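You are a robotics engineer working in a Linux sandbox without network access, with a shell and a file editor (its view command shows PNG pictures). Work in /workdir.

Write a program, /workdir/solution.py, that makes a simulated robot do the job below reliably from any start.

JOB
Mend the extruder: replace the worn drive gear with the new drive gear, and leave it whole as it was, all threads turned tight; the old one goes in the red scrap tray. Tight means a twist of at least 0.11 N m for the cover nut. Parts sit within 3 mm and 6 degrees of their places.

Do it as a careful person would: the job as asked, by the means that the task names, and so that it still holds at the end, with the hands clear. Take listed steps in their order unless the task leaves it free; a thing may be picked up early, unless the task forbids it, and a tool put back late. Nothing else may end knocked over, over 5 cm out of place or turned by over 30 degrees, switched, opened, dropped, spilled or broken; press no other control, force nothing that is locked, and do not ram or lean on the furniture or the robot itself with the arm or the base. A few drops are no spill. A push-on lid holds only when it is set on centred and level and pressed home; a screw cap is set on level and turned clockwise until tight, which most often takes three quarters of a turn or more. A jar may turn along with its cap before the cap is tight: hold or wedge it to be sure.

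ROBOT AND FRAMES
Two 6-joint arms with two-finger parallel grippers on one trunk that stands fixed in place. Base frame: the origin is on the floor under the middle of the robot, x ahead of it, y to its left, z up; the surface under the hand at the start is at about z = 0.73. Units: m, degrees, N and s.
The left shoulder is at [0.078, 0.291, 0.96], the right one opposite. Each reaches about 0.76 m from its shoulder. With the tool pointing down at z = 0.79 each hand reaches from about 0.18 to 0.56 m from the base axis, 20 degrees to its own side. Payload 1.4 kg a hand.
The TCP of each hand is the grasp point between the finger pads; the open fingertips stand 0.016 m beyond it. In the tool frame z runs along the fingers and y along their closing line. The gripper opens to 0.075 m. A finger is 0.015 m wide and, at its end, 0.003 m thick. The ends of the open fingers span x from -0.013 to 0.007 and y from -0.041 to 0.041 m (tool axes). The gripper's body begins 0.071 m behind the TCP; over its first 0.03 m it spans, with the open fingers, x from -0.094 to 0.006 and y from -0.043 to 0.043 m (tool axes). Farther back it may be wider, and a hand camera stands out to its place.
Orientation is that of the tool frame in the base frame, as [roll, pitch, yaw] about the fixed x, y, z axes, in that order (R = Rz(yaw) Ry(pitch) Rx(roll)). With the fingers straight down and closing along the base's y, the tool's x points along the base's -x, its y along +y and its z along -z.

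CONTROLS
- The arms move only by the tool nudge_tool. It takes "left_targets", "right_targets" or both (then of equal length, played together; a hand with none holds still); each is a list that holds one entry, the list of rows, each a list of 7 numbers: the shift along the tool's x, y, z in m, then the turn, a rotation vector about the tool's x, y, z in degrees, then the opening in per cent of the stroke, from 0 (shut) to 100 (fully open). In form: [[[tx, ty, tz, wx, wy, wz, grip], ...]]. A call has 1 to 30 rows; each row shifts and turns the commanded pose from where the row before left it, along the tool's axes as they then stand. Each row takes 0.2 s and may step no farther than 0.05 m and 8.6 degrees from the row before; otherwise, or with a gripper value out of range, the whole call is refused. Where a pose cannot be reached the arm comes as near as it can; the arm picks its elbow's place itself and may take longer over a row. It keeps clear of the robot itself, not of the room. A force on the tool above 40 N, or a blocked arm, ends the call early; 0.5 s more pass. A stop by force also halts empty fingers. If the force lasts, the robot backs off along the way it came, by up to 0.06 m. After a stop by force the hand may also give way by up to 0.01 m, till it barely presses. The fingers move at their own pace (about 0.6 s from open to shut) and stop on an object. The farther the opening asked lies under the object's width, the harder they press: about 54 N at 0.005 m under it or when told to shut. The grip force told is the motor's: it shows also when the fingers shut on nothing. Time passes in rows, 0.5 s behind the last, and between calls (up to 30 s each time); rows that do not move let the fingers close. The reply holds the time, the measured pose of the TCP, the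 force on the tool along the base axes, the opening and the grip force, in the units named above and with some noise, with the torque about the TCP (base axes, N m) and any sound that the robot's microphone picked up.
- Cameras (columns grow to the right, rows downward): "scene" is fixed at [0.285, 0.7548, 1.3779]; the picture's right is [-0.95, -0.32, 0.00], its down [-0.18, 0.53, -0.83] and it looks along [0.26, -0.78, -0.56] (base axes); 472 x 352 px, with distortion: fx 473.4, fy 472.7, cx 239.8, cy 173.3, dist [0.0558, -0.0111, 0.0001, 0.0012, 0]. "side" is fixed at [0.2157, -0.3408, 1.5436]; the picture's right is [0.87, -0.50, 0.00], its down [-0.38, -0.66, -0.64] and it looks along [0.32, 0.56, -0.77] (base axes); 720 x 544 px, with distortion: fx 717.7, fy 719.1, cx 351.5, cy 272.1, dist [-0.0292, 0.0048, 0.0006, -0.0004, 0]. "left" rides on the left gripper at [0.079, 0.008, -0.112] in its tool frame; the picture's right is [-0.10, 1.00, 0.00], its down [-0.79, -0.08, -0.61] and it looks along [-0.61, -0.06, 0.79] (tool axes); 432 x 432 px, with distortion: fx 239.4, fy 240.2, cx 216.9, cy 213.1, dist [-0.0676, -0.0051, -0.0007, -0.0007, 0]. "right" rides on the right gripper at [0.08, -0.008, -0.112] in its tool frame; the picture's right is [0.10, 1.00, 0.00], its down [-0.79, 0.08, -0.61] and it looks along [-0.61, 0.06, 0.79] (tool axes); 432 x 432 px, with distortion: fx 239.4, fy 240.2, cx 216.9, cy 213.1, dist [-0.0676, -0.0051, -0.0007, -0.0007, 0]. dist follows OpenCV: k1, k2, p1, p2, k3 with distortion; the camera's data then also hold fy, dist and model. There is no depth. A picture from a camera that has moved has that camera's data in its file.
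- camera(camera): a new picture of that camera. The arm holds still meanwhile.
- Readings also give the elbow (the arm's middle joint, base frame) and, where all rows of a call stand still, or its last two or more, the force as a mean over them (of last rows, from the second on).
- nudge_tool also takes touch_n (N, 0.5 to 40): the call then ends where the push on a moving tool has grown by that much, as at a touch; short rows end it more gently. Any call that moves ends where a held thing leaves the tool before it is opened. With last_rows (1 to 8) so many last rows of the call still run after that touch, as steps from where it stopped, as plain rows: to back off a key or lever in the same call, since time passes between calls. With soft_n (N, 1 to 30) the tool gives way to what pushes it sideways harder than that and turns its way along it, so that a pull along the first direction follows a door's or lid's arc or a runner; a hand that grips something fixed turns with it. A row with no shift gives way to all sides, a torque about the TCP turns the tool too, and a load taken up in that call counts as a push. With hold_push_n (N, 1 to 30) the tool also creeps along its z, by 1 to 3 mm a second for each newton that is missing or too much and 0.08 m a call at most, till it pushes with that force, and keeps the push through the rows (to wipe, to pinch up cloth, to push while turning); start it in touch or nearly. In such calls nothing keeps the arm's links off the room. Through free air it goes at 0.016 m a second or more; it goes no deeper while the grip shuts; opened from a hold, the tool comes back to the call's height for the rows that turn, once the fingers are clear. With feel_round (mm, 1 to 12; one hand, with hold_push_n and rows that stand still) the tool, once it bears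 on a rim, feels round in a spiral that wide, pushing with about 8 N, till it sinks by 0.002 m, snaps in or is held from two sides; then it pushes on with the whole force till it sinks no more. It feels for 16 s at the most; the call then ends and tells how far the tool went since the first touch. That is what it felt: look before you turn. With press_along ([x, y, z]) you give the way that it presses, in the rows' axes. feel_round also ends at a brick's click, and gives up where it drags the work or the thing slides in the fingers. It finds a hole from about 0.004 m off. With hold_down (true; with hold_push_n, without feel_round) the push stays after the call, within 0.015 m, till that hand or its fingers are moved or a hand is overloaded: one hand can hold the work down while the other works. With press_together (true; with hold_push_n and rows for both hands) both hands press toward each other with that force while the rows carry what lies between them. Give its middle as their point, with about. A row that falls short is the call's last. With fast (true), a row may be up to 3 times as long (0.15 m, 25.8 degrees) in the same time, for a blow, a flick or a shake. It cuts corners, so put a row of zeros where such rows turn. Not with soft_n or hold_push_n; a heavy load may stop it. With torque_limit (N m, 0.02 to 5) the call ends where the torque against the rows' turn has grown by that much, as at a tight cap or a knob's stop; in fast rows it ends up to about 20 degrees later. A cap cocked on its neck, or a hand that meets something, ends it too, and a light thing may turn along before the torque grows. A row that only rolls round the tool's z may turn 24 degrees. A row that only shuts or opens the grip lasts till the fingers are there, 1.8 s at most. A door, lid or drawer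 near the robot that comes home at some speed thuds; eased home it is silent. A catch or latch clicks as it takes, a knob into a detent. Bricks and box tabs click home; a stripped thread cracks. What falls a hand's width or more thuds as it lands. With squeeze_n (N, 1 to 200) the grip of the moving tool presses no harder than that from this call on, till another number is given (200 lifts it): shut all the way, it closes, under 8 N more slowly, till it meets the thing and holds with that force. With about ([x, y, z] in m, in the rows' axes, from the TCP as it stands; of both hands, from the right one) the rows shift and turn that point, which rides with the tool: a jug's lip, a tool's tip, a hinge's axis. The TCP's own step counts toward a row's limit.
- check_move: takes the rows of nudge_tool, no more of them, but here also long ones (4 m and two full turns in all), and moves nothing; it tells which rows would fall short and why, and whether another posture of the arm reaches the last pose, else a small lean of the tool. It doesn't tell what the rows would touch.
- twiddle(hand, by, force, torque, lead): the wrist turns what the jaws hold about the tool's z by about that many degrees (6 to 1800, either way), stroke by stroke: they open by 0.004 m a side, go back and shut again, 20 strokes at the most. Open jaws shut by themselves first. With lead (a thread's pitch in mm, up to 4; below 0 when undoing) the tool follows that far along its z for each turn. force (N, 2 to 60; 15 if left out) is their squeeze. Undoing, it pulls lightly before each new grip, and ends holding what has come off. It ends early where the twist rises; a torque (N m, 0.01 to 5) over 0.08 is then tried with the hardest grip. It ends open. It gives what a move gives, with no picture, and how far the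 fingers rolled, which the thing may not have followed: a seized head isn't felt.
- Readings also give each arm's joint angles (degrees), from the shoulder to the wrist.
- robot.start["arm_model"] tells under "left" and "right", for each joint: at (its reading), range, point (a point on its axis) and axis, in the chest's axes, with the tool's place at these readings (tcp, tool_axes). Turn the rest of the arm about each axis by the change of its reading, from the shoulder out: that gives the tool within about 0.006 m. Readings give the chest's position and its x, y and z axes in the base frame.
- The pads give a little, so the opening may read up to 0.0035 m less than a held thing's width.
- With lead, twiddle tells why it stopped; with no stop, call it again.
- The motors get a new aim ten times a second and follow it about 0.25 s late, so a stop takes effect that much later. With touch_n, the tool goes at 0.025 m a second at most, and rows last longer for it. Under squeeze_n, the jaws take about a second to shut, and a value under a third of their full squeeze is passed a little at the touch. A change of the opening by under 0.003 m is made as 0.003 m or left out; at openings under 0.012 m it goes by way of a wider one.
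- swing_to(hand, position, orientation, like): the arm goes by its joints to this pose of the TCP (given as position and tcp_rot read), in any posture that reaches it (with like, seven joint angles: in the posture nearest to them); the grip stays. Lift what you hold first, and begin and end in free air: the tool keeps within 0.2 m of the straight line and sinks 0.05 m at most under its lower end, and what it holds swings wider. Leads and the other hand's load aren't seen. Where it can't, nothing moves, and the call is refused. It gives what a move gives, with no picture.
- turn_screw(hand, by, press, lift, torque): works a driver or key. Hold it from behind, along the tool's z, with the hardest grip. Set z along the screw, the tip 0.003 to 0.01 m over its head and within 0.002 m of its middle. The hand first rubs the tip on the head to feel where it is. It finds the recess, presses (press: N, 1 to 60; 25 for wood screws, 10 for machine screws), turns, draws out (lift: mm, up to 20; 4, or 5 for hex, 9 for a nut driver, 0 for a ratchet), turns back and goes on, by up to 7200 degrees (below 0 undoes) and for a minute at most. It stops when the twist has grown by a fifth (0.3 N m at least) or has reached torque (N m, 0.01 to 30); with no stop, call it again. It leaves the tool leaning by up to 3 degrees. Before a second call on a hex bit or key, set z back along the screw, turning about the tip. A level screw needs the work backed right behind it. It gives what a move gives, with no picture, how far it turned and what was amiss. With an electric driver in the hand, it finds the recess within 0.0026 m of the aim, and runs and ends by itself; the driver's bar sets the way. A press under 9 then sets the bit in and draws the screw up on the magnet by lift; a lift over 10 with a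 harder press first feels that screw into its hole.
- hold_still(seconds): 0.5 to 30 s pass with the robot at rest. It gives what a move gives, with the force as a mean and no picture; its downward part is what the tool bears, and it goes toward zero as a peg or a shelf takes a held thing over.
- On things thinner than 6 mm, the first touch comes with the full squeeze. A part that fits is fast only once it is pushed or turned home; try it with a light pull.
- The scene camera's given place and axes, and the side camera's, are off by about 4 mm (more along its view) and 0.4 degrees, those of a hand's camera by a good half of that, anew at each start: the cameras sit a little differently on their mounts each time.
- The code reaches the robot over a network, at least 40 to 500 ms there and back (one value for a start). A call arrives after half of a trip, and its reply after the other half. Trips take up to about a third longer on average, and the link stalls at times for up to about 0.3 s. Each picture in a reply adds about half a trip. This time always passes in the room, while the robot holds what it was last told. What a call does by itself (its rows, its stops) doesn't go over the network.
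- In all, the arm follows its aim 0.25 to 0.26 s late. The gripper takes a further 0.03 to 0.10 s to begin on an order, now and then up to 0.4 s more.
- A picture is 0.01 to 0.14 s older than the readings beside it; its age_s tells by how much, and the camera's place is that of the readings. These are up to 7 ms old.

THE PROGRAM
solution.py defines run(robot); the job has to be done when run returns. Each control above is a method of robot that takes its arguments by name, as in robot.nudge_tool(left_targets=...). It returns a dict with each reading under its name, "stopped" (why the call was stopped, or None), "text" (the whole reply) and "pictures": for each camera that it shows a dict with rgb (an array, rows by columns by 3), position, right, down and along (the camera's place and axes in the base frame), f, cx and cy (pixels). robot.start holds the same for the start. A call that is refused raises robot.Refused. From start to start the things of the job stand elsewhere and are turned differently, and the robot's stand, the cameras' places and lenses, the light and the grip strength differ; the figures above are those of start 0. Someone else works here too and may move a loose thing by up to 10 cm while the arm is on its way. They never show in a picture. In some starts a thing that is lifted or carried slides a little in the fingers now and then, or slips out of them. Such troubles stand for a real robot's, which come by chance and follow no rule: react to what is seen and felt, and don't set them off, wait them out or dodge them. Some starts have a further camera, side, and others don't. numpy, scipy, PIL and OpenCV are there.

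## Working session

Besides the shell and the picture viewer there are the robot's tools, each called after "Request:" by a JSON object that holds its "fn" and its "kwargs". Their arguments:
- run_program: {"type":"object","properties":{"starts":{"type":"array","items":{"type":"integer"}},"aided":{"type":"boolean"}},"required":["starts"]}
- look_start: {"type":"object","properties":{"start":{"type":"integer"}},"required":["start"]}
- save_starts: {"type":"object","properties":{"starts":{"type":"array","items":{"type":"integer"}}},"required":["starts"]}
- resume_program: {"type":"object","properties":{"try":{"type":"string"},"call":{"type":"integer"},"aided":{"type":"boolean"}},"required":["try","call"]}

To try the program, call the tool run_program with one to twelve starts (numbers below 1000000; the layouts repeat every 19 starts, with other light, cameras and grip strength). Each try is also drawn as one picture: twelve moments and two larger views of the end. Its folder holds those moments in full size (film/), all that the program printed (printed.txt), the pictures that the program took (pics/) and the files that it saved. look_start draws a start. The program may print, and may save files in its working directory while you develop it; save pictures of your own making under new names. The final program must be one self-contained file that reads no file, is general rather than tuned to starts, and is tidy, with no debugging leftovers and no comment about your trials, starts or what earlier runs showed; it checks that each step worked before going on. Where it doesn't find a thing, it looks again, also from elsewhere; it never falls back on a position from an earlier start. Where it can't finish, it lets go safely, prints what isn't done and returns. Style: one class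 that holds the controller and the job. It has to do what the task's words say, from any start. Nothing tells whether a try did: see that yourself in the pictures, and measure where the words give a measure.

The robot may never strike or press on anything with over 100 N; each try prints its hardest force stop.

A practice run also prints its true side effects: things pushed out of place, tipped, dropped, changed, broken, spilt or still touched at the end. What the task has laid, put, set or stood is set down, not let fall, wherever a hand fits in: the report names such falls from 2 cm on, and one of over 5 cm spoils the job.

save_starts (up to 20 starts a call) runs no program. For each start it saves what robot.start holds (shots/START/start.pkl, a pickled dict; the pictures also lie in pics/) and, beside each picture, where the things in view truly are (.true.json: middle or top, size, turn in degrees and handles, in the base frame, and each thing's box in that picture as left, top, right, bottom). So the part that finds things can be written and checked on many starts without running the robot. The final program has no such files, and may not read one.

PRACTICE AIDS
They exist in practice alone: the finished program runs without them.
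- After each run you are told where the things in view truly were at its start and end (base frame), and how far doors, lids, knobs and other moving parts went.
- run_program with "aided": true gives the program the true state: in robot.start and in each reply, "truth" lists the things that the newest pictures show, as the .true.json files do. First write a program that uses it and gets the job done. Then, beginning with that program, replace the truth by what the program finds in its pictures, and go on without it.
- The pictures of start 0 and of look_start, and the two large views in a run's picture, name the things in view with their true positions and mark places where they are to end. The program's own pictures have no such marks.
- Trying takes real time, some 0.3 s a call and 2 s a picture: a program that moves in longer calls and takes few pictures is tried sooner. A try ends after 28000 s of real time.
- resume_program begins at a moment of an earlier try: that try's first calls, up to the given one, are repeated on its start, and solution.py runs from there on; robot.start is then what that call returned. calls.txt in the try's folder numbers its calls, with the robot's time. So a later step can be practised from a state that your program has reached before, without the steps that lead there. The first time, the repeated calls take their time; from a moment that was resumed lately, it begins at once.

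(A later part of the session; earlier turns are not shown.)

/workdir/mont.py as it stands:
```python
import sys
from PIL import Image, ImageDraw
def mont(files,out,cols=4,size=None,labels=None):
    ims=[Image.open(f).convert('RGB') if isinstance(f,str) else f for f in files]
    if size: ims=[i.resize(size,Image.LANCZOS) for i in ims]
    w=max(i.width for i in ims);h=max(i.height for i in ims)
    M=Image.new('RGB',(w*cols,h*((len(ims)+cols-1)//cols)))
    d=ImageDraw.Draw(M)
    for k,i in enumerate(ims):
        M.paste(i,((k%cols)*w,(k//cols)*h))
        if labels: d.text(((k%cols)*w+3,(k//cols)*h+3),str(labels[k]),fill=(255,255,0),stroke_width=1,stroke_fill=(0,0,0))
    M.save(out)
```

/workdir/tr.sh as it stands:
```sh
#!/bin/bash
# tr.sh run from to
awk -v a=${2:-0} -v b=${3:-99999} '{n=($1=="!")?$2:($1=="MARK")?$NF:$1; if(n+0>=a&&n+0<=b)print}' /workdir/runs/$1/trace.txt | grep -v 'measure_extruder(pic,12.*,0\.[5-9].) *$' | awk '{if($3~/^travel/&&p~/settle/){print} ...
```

```bash
cd /workdir; f(){ W=190 ./tr.sh $1 $2 $3 | sed -f F.sed | grep -v 'upside_down.*False\|follow_load\|sight(\|glide(\|settle(' | cut -c1-175; }; f 039_start51 125 150; echo; f 039_start56 121 135; echo; f 039_start58 115 132
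```

```text
 126 403 find(worn gear)
 126 403 inspect(worn gear,[522.7 28.1 745.4])
 127 408 travel(<-15.6 -49.3 24.5 y29 t30>,33,False) -> <-14.5 -50.5 29.5 y29 t30> w32.5 g0 
 128 408 measure_loose(pic,worn gear,26,3,0.55) -> True [496.6 38.1 837.6]<-34.7 -35.2 23.4 y2 t14> q0.55 TRUE [573. -10. 747.] y-144 t90 
 128 408 inspect(worn gear,[522.7 28.1 745.4]) -> True 
 128 408 scrap(worn gear)
 128 408 fetch(worn gear)
 128 408 pick_up(worn gear,[498.3 39.2 855.3],None)
 129 415 travel(<-38.5 -32.9 76.9 y-31 t24>,33,True) -> <-38.1 -32.8 77.1 y-31 t24> w32.5 g0 
 130 415 measure_loose(pic,worn gear,24,3) -> True [492.2 46.4 839.6]<-39.4 -27.3 25.4 y1 t11> q0.44 TRUE [573. -10. 747.] y-144 t90 
 132 419 measure_loose(pic,worn gear,8,3) -> False [492.2 46.4 839.6]<-39.4 -27.3 25.4 y1 t11> q0.18 TRUE [573. -10. 747.] y-144 t90 
 134 423 find(worn gear)
 134 423 inspect(worn gear,[492.2 46.4 745.4])
 135 427 travel(<-49.4 -30.1 -7.5 y14 t42>,33,False) -> <-48.7 -33.0 -4.0 y14 t42> w32.9 g0 
 136 427 measure_loose(pic,worn gear,26,3,0.55) -> False [492.2 46.4 839.6]<-39.4 -27.3 25.4 y1 t11> q0.02 TRUE [573. -10. 747.] y-144 t90 
 136 427 inspect(worn gear,[492.2 46.4 745.4]) -> False 
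 137 431 travel(<-48.7 -33.0 72.0 y14 t42>,75,False) -> <-49.0 -31.7 68.7 y14 t42> w74.9 g0 
 138 435 travel(<-33.6 -130.4 93.6 y-39 t30>,75,False) -> <-32.2 -129.9 97.3 y-39 t31> w74.9 g0 
 139 435 spot_tray(pic) -> tray [ 566.8 -111. 745.4][99.2 78.9]
 139 435 sees_scrap(pic) -> False 
 140 440 travel(<-107.8 13.5 93.6 y19 t0>,75,False) -> <-106.1 14.6 90.3 y19 t0> w74.9 g0 
 141 440 spot_steel(pic,worn gear) -> ([430.9 108.5 745.4],[529. 110.1 789.4],[597.2 -63.5 749.4],[578.5 -15. 745.4]) 
 141 440 inspect(worn gear,[430.9 108.5 745.4])
 142 448 travel(<-105.8 36.5 -7.5 y-27 t24>,33,False) -> <-104.3 35.8 -4.8 y-27 t24> w33.3 g0 
 143 448 measure_loose(pic,worn gear,26,3,0.55) -> True [433.9 108.5 750.2]<-98.8 34.3 -64.2 y-0 t0> q0.76
 143 448 inspect(worn gear,[430.9 108.5 745.4]) -> True 
 143 448 scrap(worn gear)
 143 448 fetch(worn gear)
 143 448 pick_up(worn gear,[433.9 108.5 767.7],None)
 144 453 travel(<-102.8 36.4 -10.7 y-27 t24>,33,True) -> <-102.7 36.6 -11.0 y-27 t24> w33.3 g0 
 145 453 measure_loose(pic,worn gear,24,3) -> True [435.4 107.8 748.7]<-97.3 33.6 -65.7 y-0 t0> q0.74
 147 458 measure_loose(pic,worn gear,8,3) -> True [435.3 107.8 749. ]<-97.4 33.6 -65.4 y-0 t0> q0.74 TRUE [573. -10. 747.] y-144 t90 
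 148 460 close_on(worn gear,<-97.4 33.6 -65.4 y-0 t0>) -> <-100.9 35.6 -40.1 y-27 t24> w13.6 g33 
 149 460 measure_loose(pic,worn gear,6,3) -> True [434.6 108.6 749.7]<-98.1 34.4 -64.7 y-0 t1> q0.75
 150 466 travel(<-33.3 -131.1 93.6 y-39 t30>,None,False) -> <-32.3 -129.1 95.7 y-39 t30> w13.6 g33  part<-27.9 -132.4 71.5 y-12 t6> held[ 7.3 0.2 23.7] q0.75

 122 356 find(worn gear)
 122 356 inspect(worn gear,[506.8 45.7 787.8])
 123 360 travel(<-24.6 -35.9 36.5 y0 t20>,33,False) -> <-23.2 -37.4 42.3 y0 t20> w32.5 g0 
 124 360 measure_loose(pic,worn gear,26,3,0.55) -> False [506.8 45.7 864.3]<-21.5 -34.7 51.6 y41 t9> q0.55 TRUE [463. 52. 747.] y-88 t90 
 124 360 inspect(worn gear,[506.8 45.7 787.8]) -> False 
 125 363 travel(<-23.2 -37.4 72.0 y0 t20>,75,False) -> <-24.5 -36.9 68.5 y0 t20> w74.5 g0 
 126 366 travel(<-48.0 -100.8 95.2 y13 t30>,75,False) -> <-48.4 -101.5 95.4 y13 t30> w74.5 g0 
 127 366 spot_tray(pic) -> tray [550.2 -65.6 743.8][99. 77.4]
 127 366 sees_scrap(pic) -> False 
 128 370 travel(<-88.9 4.3 95.2 y20 t0>,75,False) -> <-89.0 4.5 94.3 y21 t0> w74.5 g0 
 129 370 spot_steel(pic,worn gear) -> ([ 442.6 -115.1 743.8],[523. 63.9 787.8],[464.6 51.9 743.8],[497.2 -86. 747.8]) 
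 129 370 inspect(worn gear,[ 442.6 -115.1 743.8])
 130 379 travel(<-88.6 -193.1 -7.5 y-47 t26>,33,False) -> <-87.7 -194.5 -2.2 y-47 t26> w33.0 g0 
 131 379 measure_loose(pic,worn gear,26,3,0.55) -> True [ 445.4 -118.4 753.5]<-82.3 -200.0 -59.3 y0 t0> q0.78
 131 379 inspect(worn gear,[ 442.6 -115.1 743.8]) -> True 
 131 379 scrap(worn gear)
 131 379 fetch(worn gear)
 131 379 pick_up(worn gear,[ 445.4 -118.4 771. ],None)
 132 384 travel(<-85.7 -196.4 -5.8 y-47 t26>,33,True) -> <-85.4 -196.5 -6.1 y-47 t26> w33.0 g0 
 133 384 measure_loose(pic,worn gear,24,3) -> True [ 444.6 -119.5 753.9]<-83.1 -201.2 -58.9 y0 t0> q0.78
 135 388 measure_loose(pic,worn gear,8,3) -> True [ 444.1 -118.3 754.5]<-83.6 -199.9 -58.3 y0 t0> q0.76

 116 328 find(worn gear)
 116 328 inspect(worn gear,[515.9 156. 787.2])
 117 331 travel(<-9.1 -15.3 36.5 y-92 t20>,33,False) -> <-9.4 -16.8 40.7 y-92 t20> w33.4 g0 
 118 331 measure_loose(pic,worn gear,26,3,0.55) -> False [515.9 156. 862.5]<-10.0 -18.3 50.3 y20 t6> q0.50 TRUE [534. 171. 801.] y-89 t110 
 118 331 inspect(worn gear,[515.9 156. 787.2]) -> False 
 119 334 travel(<-9.4 -16.8 72.0 y-92 t20>,75,False) -> <-10.3 -16.6 67.1 y-92 t20> w75.0 g0 
 120 339 travel(<-47.7 -89.1 95.8 y23 t15>,75,False) -> <-49.0 -89.2 92.9 y23 t14> w75.0 g0 
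 121 339 spot_tray(pic) -> tray [550.7 49.8 743.2][78.6 97.8]
 122 342 travel(<-47.4 -89.4 95.8 y23 t15>,75,False) -> <-47.9 -88.7 93.9 y23 t15> w75.0 g0 
 123 342 spot_tray(pic) -> tray [551.1 50.5 743.2][79.2 97.7]
 124 344 travel(<-47.2 -88.8 95.8 y23 t15>,75,False) -> <-48.2 -88.6 93.7 y23 t15> w75.0 g0 
 125 344 spot_tray(pic) -> tray [551.2 50.6 743.2][79. 97.7]
 125 344 sees_scrap(pic) -> False 
 126 348 travel(<-84.8 3.4 95.8 y-67 t0>,75,False) -> <-85.5 3.6 93.2 y-67 t0> w75.0 g0 
 127 348 spot_steel(pic,worn gear) -> ([443.2 -30. 743.2],[422.3 143.9 743.2],[496.4 42. 747.2]) 
 127 348 inspect(worn gear,[443.2 -30. 743.2])
 128 357 travel(<-84.2 -202.6 -7.5 y-41 t20>,33,False) -> <-85.3 -203.8 -3.7 y-41 t20> w32.6 g0 
 129 357 measure_loose(pic,worn gear,26,3,0.55) -> True [444.3 -32. 752.6]<-80.5 -206.8 -59.6 y0 t0> q0.77
 129 357 inspect(worn gear,[443.2 -30. 743.2]) -> True 
 129 357 scrap(worn gear)
 129 357 fetch(worn gear)
 129 357 pick_up(worn gear,[444.3 -32. 770.1],None)
 130 362 travel(<-83.1 -204.6 -6.1 y-41 t20>,33,True) -> <-84.6 -204.4 -8.0 y-41 t20> w32.6 g0 
 131 362 measure_loose(pic,worn gear,24,3) -> True [444.2 -32.5 752.7]<-80.6 -207.3 -59.5 y0 t0> q0.76
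```

```bash
cd /workdir; f(){ W=190 ./tr.sh $1 $2 $3 | sed -f F.sed | grep -v 'follow_load\|sight(\|glide(\|settle(\|travel(\|^MARK\|set_down\|inspect.*)$' | cut -c1-165; }; grep -n 'other way' runs/039_start55/trace.txt | head -2; grep -B1 'other way' runs/039_start55/trace.txt | grep -v other | awk '{print $1}' | tr '\n' ' '; grep -B1 'other way' runs/039_start57/trace.txt | grep -v other | awk '{print $1}' | tr '\n' ' '; echo; f 039_start55 62 75;  echo ...; f 039_start55 180 250
```

```text
427:Trying again: the cover nut 1 lies the other way round.
440:Trying again: the cover nut 1 lies the other way round.
216 -- 221 -- 228 -- 312 -- 317 -- 324 -- 329 -- 336 -- 341 223 -- 228 -- 233 -- 238 -- 245 -- 250 -- 257 -- 541 -- 582 -- 623 -- 660 -- 697 -- 738 -- 775 -- 813 -- 854 
 62 188 pull(cover nut 1,9) -> True 
 62 188 park(cover nut 1)
 ! 63 None heard: thud
 63 191 find(cover nut 1)
 65 195 measure_loose(pic,cover nut 1,26,3,0.55) -> False [418. 136. 863.1]<-106.8 54.6 49.2 y-65 t3> q0.31 TRUE [373. 136. 737.] y-103 t180 
 65 195 inspect(cover nut 1,[418. 136. 744.3]) -> False 
 68 203 spot_steel(pic,cover nut 1) -> ([372.7 140.1 735.3],[499.4 104.3 744.3],[539.5 -63.1 744.3],[546.5 -83.3 748.3]) 
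 70 218 measure_loose(pic,cover nut 1,26,3,0.55) -> True [369.5 139.4 737.9]<-154.8 58.5 -76.0 y-1 t0> q0.79 TRUE [373. 136. 737.] y-103 t180 
 70 218 upside_down(pic,cover nut 1) -> True 
 70 218 inspect(cover nut 1,[372.7 140.1 735.3]) -> True 
 70 218 take_off(cover nut 1)
 70 218 take_off(cover nut 2)
 70 218 lift_off(cover nut 2)
 70 218 reach_seat(cover nut 2)
...
 180 536 drive_home(cover,-90)
 181 536 slide_home(cover,-90)
 183 540 slide_home(cover,-90) -> True 
 183 540 drive_home(cover,-90) -> True 
 183 540 let_go(seat,10)
 184 544 put_on(cover nut 1)
 184 544 set_on(cover nut 1)
 184 544 fetch(cover nut 1)
 184 544 tip_over(cover nut 1)
 187 549 choose_spot(pic,cover nut 1,(-35,-30,-25)) -> [500. 172.6 744.3] E[525. 82.6 805.3] lean20 off[ 0.4 -1.4 1.3 0.2 1.8 -1.1][-0.6 0.7 5.4]
 187 549 pick_up(cover nut 1,[369.5 139.4 750.5],None,(40,35,30))
 189 557 measure_loose(pic,cover nut 1,24,3) -> True [370. 139.1 738.2]<-154.4 58.3 -58.4 y-1 t0> q0.79 TRUE [373. 136. 737.] y-103 t180 
 189 557 upside_down(pic,cover nut 1) -> False 
 191 561 measure_loose(pic,cover nut 1,8,3) -> True [369.1 139.7 738.9]<-155.2 58.9 -57.8 y-1 t0> q0.73 TRUE [373. 136. 737.] y-103 t180 
 191 561 upside_down(pic,cover nut 1) -> False 
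 193 565 measure_loose(pic,cover nut 1,8,3) -> True [369.8 138.5 738.4]<-154.6 57.7 -58.3 y-1 t1> q0.73 TRUE [373. 136. 737.] y-103 t180 
 193 565 upside_down(pic,cover nut 1) -> False 
 194 567 close_on(cover nut 1,<-154.6 57.7 -58.3 y-1 t1>) -> <-163.6 62.6 -53.8 y-28 t40> w20.7 g49 
 195 567 measure_loose(pic,cover nut 1,6,3) -> False [369.8 138.5 738.4]<-154.6 57.7 -58.3 y-1 t1> q0.40 TRUE [374. 136. 737.] y-103 t180 
 199 583 let_go(lost)
 200 585 find(cover nut 1)
 202 590 measure_loose(pic,cover nut 1,26,3,0.55) -> False [502.1 181.1 766.2]<-21.7 98.7 -47.8 y81 t0> q0.49 TRUE [506. 177. 750.] y-16 t90 
 202 590 inspect(cover nut 1,[502.1 181.1 744.3]) -> False 
 205 600 spot_steel(pic,cover nut 1) -> () 
 207 613 spot_steel(pic,cover nut 1) -> ([521.6 132.7 744.3],[508. 191. 744.3]) 
 209 625 measure_loose(pic,cover nut 1,26,3,0.55) -> False [502.1 181.1 766.2]<-21.7 98.7 -47.8 y81 t0> q0.47 TRUE [506. 177. 750.] y-16 t90 
 209 625 inspect(cover nut 1,[521.6 132.7 744.3]) -> False 
 211 632 measure_loose(pic,cover nut 1,26,3,0.55) -> True [503.9 178. 753.5]<-17.2 103.8 -52.1 y-109 t88> q0.61 TRUE [506. 177. 750.] y-16 t90 
 211 632 upside_down(pic,cover nut 1) -> False 
 211 632 inspect(cover nut 1,[508. 191. 744.3]) -> True 
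 211 632 tip_over(cover nut 1)
 214 641 choose_spot(pic,cover nut 1,(-35,-30,-25)) -> [365. 142.6 735.3] E[525. 82.6 805.3] lean20 off[ 0.4 -1.4 1.3 0.2 1.8 -1.1][-0.6 0.7 5.4]
 214 641 pick_up(cover nut 1,[503.9 178. 759.7],[ 71.9 -108.1],(40,35,30))
 216 649 measure_loose(pic,cover nut 1,24,3) -> True [502.8 178.5 754.8]<-18.7 104.4 -50.8 y-106 t88> q0.73 TRUE [506. 177. 750.] y-16 t90 
 216 649 upside_down(pic,cover nut 1) -> True 
 216 649 put_on(cover nut 1)
 216 649 set_on(cover nut 1)
 216 649 fetch(cover nut 1)
 216 649 tip_over(cover nut 1)
 219 656 choose_spot(pic,cover nut 1,(-35,-30,-25)) -> [365. 142.6 735.3] E[525. 82.6 805.3] lean20 off[ 0.4 -1.4 1.3 0.2 1.8 -1.1][-0.6 0.7 5.4]
 219 656 pick_up(cover nut 1,[502.8 178.5 761. ],[254.7 74.7],(40,35,30))
 221 663 measure_loose(pic,cover nut 1,24,3) -> True [503.2 179.6 755.1]<-23.1 89.0 -49.9 y-106 t88> q0.61 TRUE [506. 177. 750.] y-16 t90 
 221 663 upside_down(pic,cover nut 1) -> True 
 221 663 put_on(cover nut 1)
 221 663 set_on(cover nut 1)
 221 663 fetch(cover nut 1)
 221 663 tip_over(cover nut 1)
 224 670 choose_spot(pic,cover nut 1,(-35,-30,-25)) -> [365. 142.6 735.3] E[525. 82.6 805.3] lean20 off[ 0.4 -1.4 1.3 0.2 1.8 -1.1][-0.6 0.7 5.4]
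 224 670 pick_up(cover nut 1,[503.2 179.6 761.4],[ 74.6 -105.4],(40,35,30))
 226 677 measure_loose(pic,cover nut 1,24,3) -> True [503. 179.3 754.9]<-18.5 105.2 -50.7 y-106 t89> q0.64 TRUE [506. 177. 750.] y-16 t90 
 226 677 upside_down(pic,cover nut 1) -> False 
 228 682 measure_loose(pic,cover nut 1,8,3) -> True [502.7 178.2 754.5]<-18.8 104.2 -51.1 y-106 t89> q0.66 TRUE [506. 177. 750.] y-16 t90 
 228 682 upside_down(pic,cover nut 1) -> True 
 228 682 put_on(cover nut 1)
 228 682 set_on(cover nut 1)
 228 682 fetch(cover nut 1)
 228 682 tip_over(cover nut 1)
 231 689 choose_spot(pic,cover nut 1,(-35,-30,-25)) -> [365. 142.6 735.3] E[525. 82.6 805.3] lean20 off[ 0.4 -1.4 1.3 0.2 1.8 -1.1][-0.6 0.7 5.4]
 231 689 pick_up(cover nut 1,[502.7 178.2 760.7],[255.1 75.1],(40,35,30))
 233 696 measure_loose(pic,cover nut 1,24,3) -> True [503. 178.6 754.9]<-23.3 88.0 -50.3 y-106 t89> q0.63 TRUE [506. 177. 750.] y-16 t90 
 233 696 upside_down(pic,cover nut 1) -> False 
 235 700 measure_loose(pic,cover nut 1,8,3) -> True [502.9 179.3 754.5]<-23.6 88.7 -50.7 y-108 t89> q0.70 TRUE [506. 177. 750.] y-16 t90 
 235 700 upside_down(pic,cover nut 1) -> False 
 236 703 close_on(cover nut 1,<-23.6 88.7 -50.7 y-108 t89>) -> <-18.0 103.9 -43.0 y-106 t40> w20.9 g54 
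 237 703 measure_loose(pic,cover nut 1,6,3) -> True [506.6 181.4 756.1]<-19.3 90.6 -49.1 y-103 t89> q0.47 TRUE [507. 176. 751.] y-17 t91 
 241 718 let_go(lost)
 242 720 find(cover nut 1)
 244 726 measure_loose(pic,cover nut 1,26,3,0.55) -> True [365.2 137.6 737.3]<-159.1 56.9 -76.6 y-1 t0> q0.82 TRUE [368. 134. 737.] y18 t180 
 244 726 upside_down(pic,cover nut 1) -> True 
 244 726 inspect(cover nut 1,[368.8 135.2 735.3]) -> True 
 244 726 tip_over(cover nut 1)
 247 735 choose_spot(pic,cover nut 1,(-35,-30,-25)) -> [500. 172.6 744.3] E[525. 82.6 805.3] lean20 off[ 0.4 -1.4 1.3 0.2 1.8 -1.1][-0.6 0.7 5.4]
 247 735 pick_up(cover nut 1,[365.2 137.6 749.9],None,(40,35,30))
 249 742 measure_loose(pic,cover nut 1,24,3) -> True [363.6 137.2 738.9]<-160.8 56.5 -57.8 y-1 t0> q0.75 TRUE [368. 134. 737.] y18 t180 
 249 742 upside_down(pic,cover nut 1) -> False 
```

```bash
cd /workdir; export OMP_NUM_THREADS=1; cat lg.py v2.py; f(){ W=190 ./tr.sh $1 $2 $3 | sed -f F.sed | grep -v 'follow_load\|sight(\|glide(\|settle(\|travel(\|^MARK\|set_down\|inspect\|put_on\|set_on\|fetch\|choose_spot\|upside_down.*False' | cut -c1-165; }; f 039_start57 478 585
```

```text
import pickle,glob,numpy as np,cv2
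from types import SimpleNamespace
from mender import *
from PIL import Image,ImageDraw
from mont import mont
np.set_printoptions(precision=2,suppress=True,linewidth=200)
def log(run):
    f=open(f'/workdir/runs/{run}/log.pkl','rb');out=[]
    while True:
        try: out.append(pickle.load(f))
        except EOFError: return out
def ck(run,n=None):
    fs=sorted(glob.glob(f'/workdir/runs/{run}/ck_*.pkl'),key=lambda f:int(f.split('_')[-1][:-4]))
    f=fs[0] if n is None else [f for f in fs if int(f.split('_')[-1][:-4])<=n][-1]
    j=ExtruderRepair.__new__(ExtruderRepair);j.__dict__.update(pickle.load(open(f,'rb')));return j
def pics(run,cam='left'):
    out=[]
    for n,k,kw,r in log(run):
        if k=='camera' and kw['camera']==cam:
            p=r['pictures'][cam];p['n']=n;p['truth']=r.get('truth');p['reply']=r;out.append(p)
    return out
def draw(j,p,items,half=(55,45),z=5,gamma=.75,c=None):
    "items: (pose in camera,shapes,colour)"
    U=[]
    for T,sh,col in items:
        P,D=j.visible_edges(T,sh,p['hand'],1.0);U.append((j.project(p,carry(T,P)),col))
    if c is None: c=np.median(U[0][0],0) if len(U[0][0]) else (216,190)
    crop=[int(c[0]-half[0]),int(c[1]-half[1]),int(c[0]+half[0]),int(c[1]+half[1])]
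    im=Image.fromarray((255*(p['rgb']/255.)**gamma).astype(np.uint8)).crop(crop);im=im.resize((int(im.width*z),int(im.height*z)),Image.BICUBIC);d=ImageDraw.Draw(im)
    for u,col in U:
        for x,y in (u+.5-crop[:2])*z: d.ellipse([x-.7,y-.7,x+.7,y+.7],fill=col)
    return im.rotate(180)
def overlay(j,p,**k):
    items=[]
    for f in p.get('fits',[]):
        if f[0] in('load','loose'): items.insert(0,(f[1],f[2],'lime'))
    e=[f for f in p.get('fits',[]) if f[0]=='extruder']
    if e:
        pl=dict(e[-1][3]);items.append((e[-1][1][0],COVER[:1]+BODY[:1] if pl['cover']=='seat' else BODY+e[-1][2],'cyan'))
    return draw(j,p,items,**k) if items else Image.fromarray(p['rgb']).rotate(180)
"v2.py run:n,run:n ... : overlays with raw fits"
import sys
from lg import *
ims=[];half=tuple(map(int,sys.argv[2].split(','))) if len(sys.argv)>2 else (70,60)
items=[x.split(':') for x in sys.argv[1].split(',')];c=2 if len(items)<=4 else 3;cache={}
for run,n in items:
    n=int(n);j=ck(run,n)
    if run not in cache: cache[run]={p['n']:p for p in pics(run)}
    p=cache[run][n];F=p.get('fits',[]);raw=sorted([f for f in F if f[0]=='raw'],key=lambda f:-f[3])[:1]
    it=[(f[1],f[2],'lime') for f in F if f[0] in('load','loose')]+[(f[1],f[2],'red') for f in raw]
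    im=draw(j,p,it,half=half,z=1200/c/half[0]/2) if it else Image.fromarray(p['rgb']).rotate(180)
    ImageDraw.Draw(im).text((4,4),f'{run}:{n} raw q '+' '.join('%.2f'%f[3] for f in raw),fill='yellow');ims.append(im)
W=max(i.width for i in ims);H=max(i.height for i in ims);m=Image.new('RGB',(W*c,H*((len(ims)+c-1)//c)))
for k,i in enumerate(ims): m.paste(i,(k%c*W,k//c*H))
m.save('pics/v.png')
 478 1218 find(feed wheel)
 480 1222 measure_loose(pic,feed wheel,26,3,0.55) -> True [492. 70.6 749.6]<-39.0 -58.4 -62.0 y-0 t0> q0.93 TRUE [486. 73. 745.] y-68 t180 
 480 1222 upside_down(pic,feed wheel) -> True 
 480 1222 tip_over(feed wheel)
 483 1230 pick_up(feed wheel,[492. 70.6 761. ],None,(40,35,30))
 486 1238 measure_loose(pic,feed wheel,24,3) -> True [492.6 71.5 750.1]<-38.4 -57.5 -48.5 y-0 t0> q0.88 TRUE [486. 73. 745.] y-68 t180 
 488 1242 measure_loose(pic,feed wheel,8,3) -> True [491.8 70.4 750.3]<-39.2 -58.6 -48.4 y-0 t1> q0.94 TRUE [486. 73. 745.] y-68 t180 
 489 1244 close_on(feed wheel,<-39.2 -58.6 -48.4 y-0 t1>) -> <-45.9 -61.2 -44.7 y32 t40> w28.4 g53 
 490 1244 measure_loose(pic,feed wheel,6,3) -> True [491.1 71.6 750.6]<-39.9 -57.4 -48.1 y-0 t0> q0.92 TRUE [486. 74. 746.] y-68 t179 
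 494 1257 let_go(lost)
 495 1259 find(feed wheel)
 497 1264 measure_loose(pic,feed wheel,26,3,0.55) -> False [477.9 228.5 766.9]<-52.4 99.5 -44.7 y70 t0> q0.42 TRUE [469. 207. 745.] y-24 t180 
 500 1271 spot_coloured(pic,feed wheel) -> ([473.7 207.4 744.1]) 
 502 1275 measure_loose(pic,feed wheel,26,3,0.55) -> True [474.4 206.8 747.5]<-56.0 77.8 -64.1 y-0 t0> q0.97 TRUE [469. 207. 745.] y-24 t180 
 502 1275 upside_down(pic,feed wheel) -> True 
 502 1275 tip_over(feed wheel)
 505 1282 pick_up(feed wheel,[474.4 206.8 758.9],None,(40,35,30))
 507 1289 measure_loose(pic,feed wheel,24,3) -> True [473.8 207.2 748.3]<-56.7 78.3 -50.4 y-0 t0> q0.93 TRUE [469. 207. 745.] y-24 t180 
 509 1293 measure_loose(pic,feed wheel,8,3) -> True [473.6 207.3 748.9]<-56.9 78.3 -49.8 y-0 t0> q0.92 TRUE [469. 207. 745.] y-24 t180 
 511 1296 measure_loose(pic,feed wheel,8,3) -> True [472.6 208. 748.9]<-57.9 79.0 -49.8 y-0 t1> q0.86 TRUE [469. 207. 745.] y-24 t180 
 512 1298 close_on(feed wheel,<-57.9 79.0 -49.8 y-0 t1>) -> <-64.9 80.7 -45.5 y-13 t40> w28.2 g53 
 513 1298 measure_loose(pic,feed wheel,6,3) -> True [474.8 207.5 748.4]<-55.7 78.5 -50.2 y-0 t1> q0.96 TRUE [469. 207. 746.] y-24 t180 
 517 1312 let_go(lost)
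 518 1315 find(feed wheel)
 520 1320 measure_loose(pic,feed wheel,26,3,0.55) -> True [483.4 47.9 749.6]<-47.7 -81.1 -62.0 y-0 t0> q0.99 TRUE [477. 50. 745.] y-132 t180 
 520 1320 upside_down(pic,feed wheel) -> True 
 520 1320 tip_over(feed wheel)
 523 1327 pick_up(feed wheel,[483.4 47.9 761. ],None,(40,35,30))
 525 1334 measure_loose(pic,feed wheel,24,3) -> True [482.4 48. 750.9]<-48.7 -81.0 -47.7 y-0 t0> q0.91 TRUE [477. 50. 745.] y-132 t180 
 527 1337 measure_loose(pic,feed wheel,8,3) -> True [481.2 47.9 751.3]<-49.9 -81.0 -47.3 y-0 t1> q0.89 TRUE [477. 50. 745.] y-132 t180 
 528 1339 close_on(feed wheel,<-49.9 -81.0 -47.3 y-0 t1>) -> <-57.4 -80.5 -43.6 y-1 t40> w28.2 g53 
 529 1339 measure_loose(pic,feed wheel,6,3) -> True [482.3 48.7 751.3]<-48.9 -80.3 -47.3 y-0 t1> q0.93 TRUE [477. 50. 746.] y-133 t179 
 533 1353 let_go(lost)
 534 1355 find(feed wheel)
 536 1360 measure_loose(pic,feed wheel,26,3,0.55) -> True [477.2 226.7 757.4]<-54.3 91.4 -47.7 y80 t90> q0.98 TRUE [473. 227. 754.] y-9 t90 
 536 1360 tip_over(feed wheel)
 539 1366 pick_up(feed wheel,[477.2 226.7 760.1],[259.9 79.9],(40,35,30))
 541 1373 measure_loose(pic,feed wheel,24,3) -> True [478.3 227.2 756.5]<-53.1 91.8 -48.6 y80 t90> q0.94 TRUE [473. 227. 754.] y-9 t90 
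 541 1373 upside_down(pic,feed wheel) -> True 
 541 1373 tip_over(feed wheel)
 544 1379 pick_up(feed wheel,[478.3 227.2 759.2],[ 80.3 -99.7],(40,35,30))
 546 1386 measure_loose(pic,feed wheel,24,3) -> True [478.4 227.6 756.6]<-50.8 105.0 -48.5 y80 t90> q0.97 TRUE [473. 227. 754.] y-9 t90 
 548 1389 measure_loose(pic,feed wheel,8,3) -> True [476.1 219.1 755.7]<-53.3 96.6 -49.4 y81 t90> q0.46 TRUE [473. 227. 754.] y-9 t90 
 550 1393 measure_loose(pic,feed wheel,8,3) -> True [478.8 226.9 756.5]<-50.5 104.4 -48.7 y81 t90> q0.92 TRUE [473. 227. 754.] y-9 t90 
 552 1396 measure_loose(pic,feed wheel,8,3) -> True [478.1 226.5 756.3]<-50.7 103.8 -48.8 y76 t90> q0.90 TRUE [473. 227. 754.] y-9 t90 
 553 1398 close_on(feed wheel,<-50.7 103.8 -48.8 y76 t90>) -> <-50.2 106.0 -45.4 y-99 t40> w28.4 g53 
 554 1398 measure_loose(pic,feed wheel,6,3) -> True [478.4 225.4 757. ]<-50.5 102.7 -48.1 y78 t90> q0.69 TRUE [474. 227. 755.] y-9 t90 
 558 1412 let_go(lost)
 559 1414 find(feed wheel)
 561 1419 measure_loose(pic,feed wheel,26,3,0.55) -> True [470.2 27.1 750.3]<-60.9 -101.9 -61.3 y-0 t0> q0.98 TRUE [464. 28. 745.] y-77 t180 
 561 1419 upside_down(pic,feed wheel) -> True 
 561 1419 tip_over(feed wheel)
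 564 1426 pick_up(feed wheel,[470.2 27.1 761.7],None,(40,35,30))
 566 1433 measure_loose(pic,feed wheel,24,3) -> True [469. 26.7 751.1]<-62.2 -102.2 -47.5 y-0 t0> q0.90 TRUE [464. 28. 745.] y-77 t180 
 568 1436 measure_loose(pic,feed wheel,8,3) -> True [468.1 27.1 751.6]<-63.1 -101.8 -47.0 y-0 t1> q0.90 TRUE [464. 28. 745.] y-77 t180 
 569 1438 close_on(feed wheel,<-63.1 -101.8 -47.0 y-0 t1>) -> <-68.9 -97.9 -42.6 y-34 t40> w28.0 g53 
 570 1438 measure_loose(pic,feed wheel,6,3) -> True [469.4 26.6 751.1]<-61.8 -102.2 -47.5 y-0 t1> q0.93 TRUE [464. 29. 745.] y-77 t180 
 574 1452 let_go(lost)
 575 1454 find(feed wheel)
 577 1459 measure_loose(pic,feed wheel,26,3,0.55) -> True [477.3 226.5 757.9]<-54.3 91.1 -47.2 y79 t90> q0.97 TRUE [473. 226. 754.] y-11 t90 
 577 1459 tip_over(feed wheel)
 580 1466 pick_up(feed wheel,[477.3 226.5 760.6],[259. 79.],(40,35,30))
 582 1473 measure_loose(pic,feed wheel,24,3) -> True [478.4 226.9 756.2]<-53.1 91.5 -48.9 y80 t90> q0.93 TRUE [473. 226. 754.] y-11 t90 
 582 1473 upside_down(pic,feed wheel) -> True 
 582 1473 tip_over(feed wheel)
 585 1480 pick_up(feed wheel,[478.4 226.9 758.9],[ 79.9 -100.1],(40,35,30))
```

```bash
cd /workdir; export OMP_NUM_THREADS=1; python3 v2.py 039_start55:202,039_start55:211,039_start55:216,039_start55:221,039_start55:228,039_start55:235,039_start57:541,039_start57:582
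```

```text
(no output)
```

View /workdir/pics/v.png

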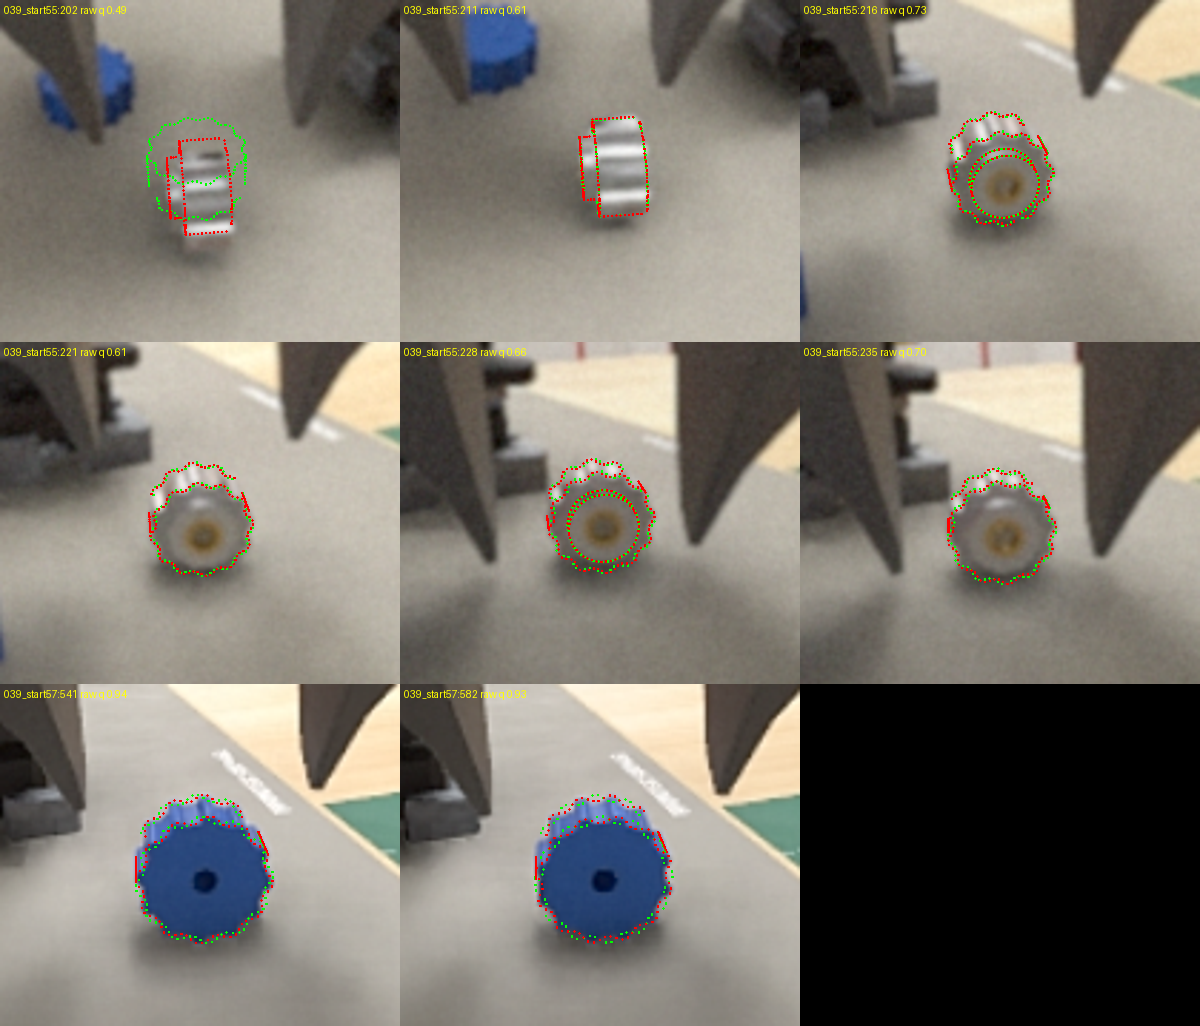

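```bash
cd /workdir; export OMP_NUM_THREADS=1; f(){ W=190 ./tr.sh $1 $2 $3 | sed -f F.sed | grep -v 'follow_load\|sight(\|glide(\|settle(\|travel(\|^MARK\|set_down\|inspect.*)$\|inspect.*False\|put_on\|set_on\|fetch\|choose_spot\|upside_down.*False' | cut -c1-175; }; grep -n 'find(cover nut 1)' runs/039_start57/trace.txt | head -3; f 039_start57 186 224; echo; f 039_start50 205 295
```

```text
446: 216  577 find(cover nut 1)
572: 271  700     find(cover nut 1)
598: 287  742     find(cover nut 1)
 187 519 measure_loose(pic,cover nut 1,24,0.10) -> True [372.1 189.3 742. ]<-158.5 60.8 -71.8 y-62 t0> q0.73 TRUE [370. 188. 737.] y-101 t0 
 189 523 measure_loose(pic,cover nut 1,8,0.10) -> True [371.9 189.6 742. ]<-158.6 61.0 -71.8 y-62 t0> q0.82 TRUE [370. 188. 737.] y-101 t0 
 190 525 close_on(cover nut 1,<-158.6 61.0 -71.8 y-62 t0>) -> <-161.6 61.6 -51.2 y-20 t20> w20.8 g52 
 191 525 measure_loose(pic,cover nut 1,6,0.10) -> True [372.1 189.5 742. ]<-158.4 61.0 -71.8 y-62 t0> q0.89 TRUE [370. 188. 737.] y-101 t0 
 191 525 offer(cover nut 1,9.76,0)
 200 545 drive_home(cover nut 1,9.76)
 201 545 catch_thread(cover nut 1)
 202 549 pull(cover nut 1,7)
 206 555 pull(cover nut 1,7) -> False 
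 206 555 catch_thread(cover nut 1) -> True 
 206 555 drive_home(cover nut 1,9.76) -> True 
 206 555 let_go(seat,10)
 207 557 screw_down(cover nut 1)
 207 557 reach_seat(cover nut 1)
 216 577 find(cover nut 1)
 218 582 measure_loose(pic,cover nut 1,26,3,0.55) -> True [547. 149.6 826. ]<11.4 27.4 20.7 y-55 t89> q0.76 TRUE [542. 150. 820.] y-145 t90 
 218 582 inspect(cover nut 1,[530.6 164.2 813.1]) -> True 
 218 582 tip_over(cover nut 1)
 221 590 pick_up(cover nut 1,[547. 149.6 832.4],[125.4 -54.6],(40,35,30))
 223 596 measure_loose(pic,cover nut 1,24,3) -> True [548.1 150.2 825.3]<12.5 28.1 20.0 y-56 t89> q0.82 TRUE [542. 150. 820.] y-145 t90 
 223 596 upside_down(pic,cover nut 1) -> True 
 223 596 tip_over(cover nut 1)

 205 601 measure_loose(pic,cover nut 1,6,0.10) -> True [360.3 135.1 741.3]<-157.7 60.6 -73.8 y-85 t1> q0.89 TRUE [370. 141. 737.] y-96 t0 
 205 601 offer(cover nut 1,-0.16,0)
 ! 206 None heard: thud
 206 605 find(cover nut 1)
 208 609 measure_loose(pic,cover nut 1,26,3,0.55) -> False [390.6 128.2 869.8]<-127.4 53.6 54.7 y-80 t1> q0.31 TRUE [363. 129. 737.] y-91 t180 
 211 618 spot_steel(pic,cover nut 1) -> ([356.7 127.6 736.4]) 
 213 634 measure_loose(pic,cover nut 1,26,3,0.55) -> True [353.3 124. 739.4]<-164.9 49.6 -75.7 y-0 t0> q0.87 TRUE [363. 129. 737.] y-91 t180 
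 213 634 upside_down(pic,cover nut 1) -> True 
 213 634 inspect(cover nut 1,[356.7 127.6 736.4]) -> True 
 213 634 tip_over(cover nut 1)
 216 643 pick_up(cover nut 1,[353.3 124. 752. ],None,(40,35,30))
 218 650 measure_loose(pic,cover nut 1,24,3) -> True [354.6 123.1 739.5]<-163.6 48.7 -58.3 y-0 t0> q0.81 TRUE [363. 129. 737.] y-91 t180 
 220 655 measure_loose(pic,cover nut 1,8,3) -> True [354.2 122. 738.8]<-164.0 47.7 -59.0 y-0 t0> q0.59 TRUE [363. 129. 737.] y-91 t180 
 221 657 close_on(cover nut 1,<-164.0 47.7 -59.0 y-0 t0>) -> <-171.6 53.5 -54.6 y-31 t40> w21.4 g32 
 222 657 measure_loose(pic,cover nut 1,6,3) -> True [366.1 112.3 738.4]<-152.1 37.9 -59.4 y-0 t0> q0.42 TRUE [364. 129. 737.] y-90 t179 
 230 683 let_go(lost)
 231 686 find(cover nut 1)
 233 691 measure_loose(pic,cover nut 1,26,3,0.55) -> True [316.2 129.2 744.5]<-197.8 47.3 -61.9 y119 t90> q0.74 TRUE [326. 132. 741.] y-152 t90 
 233 691 inspect(cover nut 1,[315.8 122.9 736.4]) -> True 
 233 691 tip_over(cover nut 1)
 236 700 pick_up(cover nut 1,[316.2 129.2 750.8],[298.8 118.8],(40,35,30))
 238 708 measure_loose(pic,cover nut 1,24,3) -> True [318.9 127.6 743. ]<-195.0 45.8 -63.4 y120 t90> q0.68 TRUE [326. 132. 741.] y-152 t90 
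 240 712 measure_loose(pic,cover nut 1,8,3) -> True [317.2 128.2 743.5]<-197.0 46.2 -62.7 y117 t89> q0.76 TRUE [326. 132. 741.] y-152 t90 
 241 714 close_on(cover nut 1,<-197.0 46.2 -62.7 y117 t89>) -> <-204.1 60.7 -57.0 y-60 t40> w21.4 g33 
 242 714 measure_loose(pic,cover nut 1,6,3) -> True [318.1 129.1 743.6]<-196.0 47.1 -62.7 y118 t89> q0.74 TRUE [327. 133. 741.] y-152 t90 
 ! 243 stopped in row 25 (left hand): the held thing left the tool; the commanded pose is now the measured one stopped in row 25 (left hand): the held thing left the tool; the
 243 722 find(cover nut 1)
 245 727 measure_loose(pic,cover nut 1,26,3,0.55) -> False [358.1 127.1 762.5]<-160.3 50.2 -52.2 y91 t16> q0.29 TRUE [353. 80. 737.] y177 t180 
 248 736 spot_steel(pic,cover nut 1) -> ([345.4 79.8 736.4]) 
 250 750 measure_loose(pic,cover nut 1,26,3,0.55) -> True [342.4 75.7 741.7]<-175.8 1.3 -73.3 y-0 t0> q0.87 TRUE [353. 80. 737.] y177 t180 
 250 750 upside_down(pic,cover nut 1) -> True 
 250 750 inspect(cover nut 1,[345.4 79.8 736.4]) -> True 
 250 750 tip_over(cover nut 1)
 253 758 pick_up(cover nut 1,[342.4 75.7 754.3],None,(40,35,30))
 255 766 measure_loose(pic,cover nut 1,24,3) -> True [344.2 73.2 740.3]<-174.1 -1.2 -57.5 y-0 t0> q0.80 TRUE [353. 80. 737.] y177 t180 
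 257 770 measure_loose(pic,cover nut 1,8,3) -> True [342.4 73.6 740.3]<-176.0 -0.8 -57.5 y-0 t0> q0.66 TRUE [353. 80. 737.] y177 t180 
 259 774 measure_loose(pic,cover nut 1,8,3) -> True [341.7 74.9 740.6]<-176.6 0.5 -57.2 y-0 t0> q0.66 TRUE [353. 80. 737.] y177 t180 
 261 778 measure_loose(pic,cover nut 1,8,3) -> True [341.3 74.2 740.6]<-177.0 -0.2 -57.2 y-0 t0> q0.64 TRUE [353. 80. 737.] y177 t180 
 262 780 close_on(cover nut 1,<-177.0 -0.2 -57.2 y-0 t0>) -> <-183.3 5.7 -54.0 y-39 t40> w20.9 g33 
 263 780 measure_loose(pic,cover nut 1,6,3) -> True [342.6 75.4 741.9]<-175.7 1.0 -55.9 y-0 t0> q0.58 TRUE [355. 79. 738.] y-172 t178 
 267 796 let_go(lost)
 268 799 find(cover nut 1)
 270 804 measure_loose(pic,cover nut 1,26,3,0.55) -> False [360. 124.4 764.5]<-158.1 50.0 -50.6 y-78 t0> q0.47 TRUE [369. 130. 741.] y-178 t90 
 273 813 spot_steel(pic,cover nut 1) -> ([362.6 131. 736.4]) 
 275 827 measure_loose(pic,cover nut 1,26,3,0.55) -> False [360. 124.4 764.5]<-158.1 50.0 -50.6 y-78 t0> q0.47 TRUE [369. 130. 741.] y-178 t90 
 277 833 spot_steel(pic,cover nut 1) -> ([491.3 52.4 745.4],[357.4 130.2 736.4]) 
 279 847 measure_loose(pic,cover nut 1,26,3,0.55) -> False [360. 124.4 764.5]<-158.1 50.0 -50.6 y-78 t0> q0.28 TRUE [369. 130. 741.] y-178 t90 
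 281 853 measure_loose(pic,cover nut 1,26,3,0.55) -> False [360. 124.4 764.5]<-158.1 50.0 -50.6 y-78 t0> q0.39 TRUE [369. 130. 741.] y-178 t90 
 283 859 spot_steel(pic,cover nut 1) -> ([678.5 -78.7 736.4],[524.1 -76.7 745.4],[493. 94.2 745.4],[359.6 128.8 736.4]) 
 285 878 measure_loose(pic,cover nut 1,26,3,0.55) -> False [360. 124.4 764.5]<-158.1 50.0 -50.6 y-78 t0> q0.32 TRUE [369. 130. 741.] y-178 t90 
 287 884 measure_loose(pic,cover nut 1,26,3,0.55) -> False [360. 124.4 764.5]<-158.1 50.0 -50.6 y-78 t0> q0.34 TRUE [369. 130. 741.] y-178 t90 
 289 890 spot_steel(pic,cover nut 1) -> ([361.7 136.8 736.4]) 
 290 890 spot_steel(pic,cover nut 1) -> () 
 291 890 spot_steel(pic,cover nut 1) -> ([361. 42.6 736.4]) 
 293 937 measure_loose(pic,cover nut 1,26,3,0.55) -> False [360. 124.4 764.5]<-158.1 50.0 -50.6 y-78 t0> q0.30 TRUE [369. 130. 741.] y-178 t90 
 293 937 withdraw()
```

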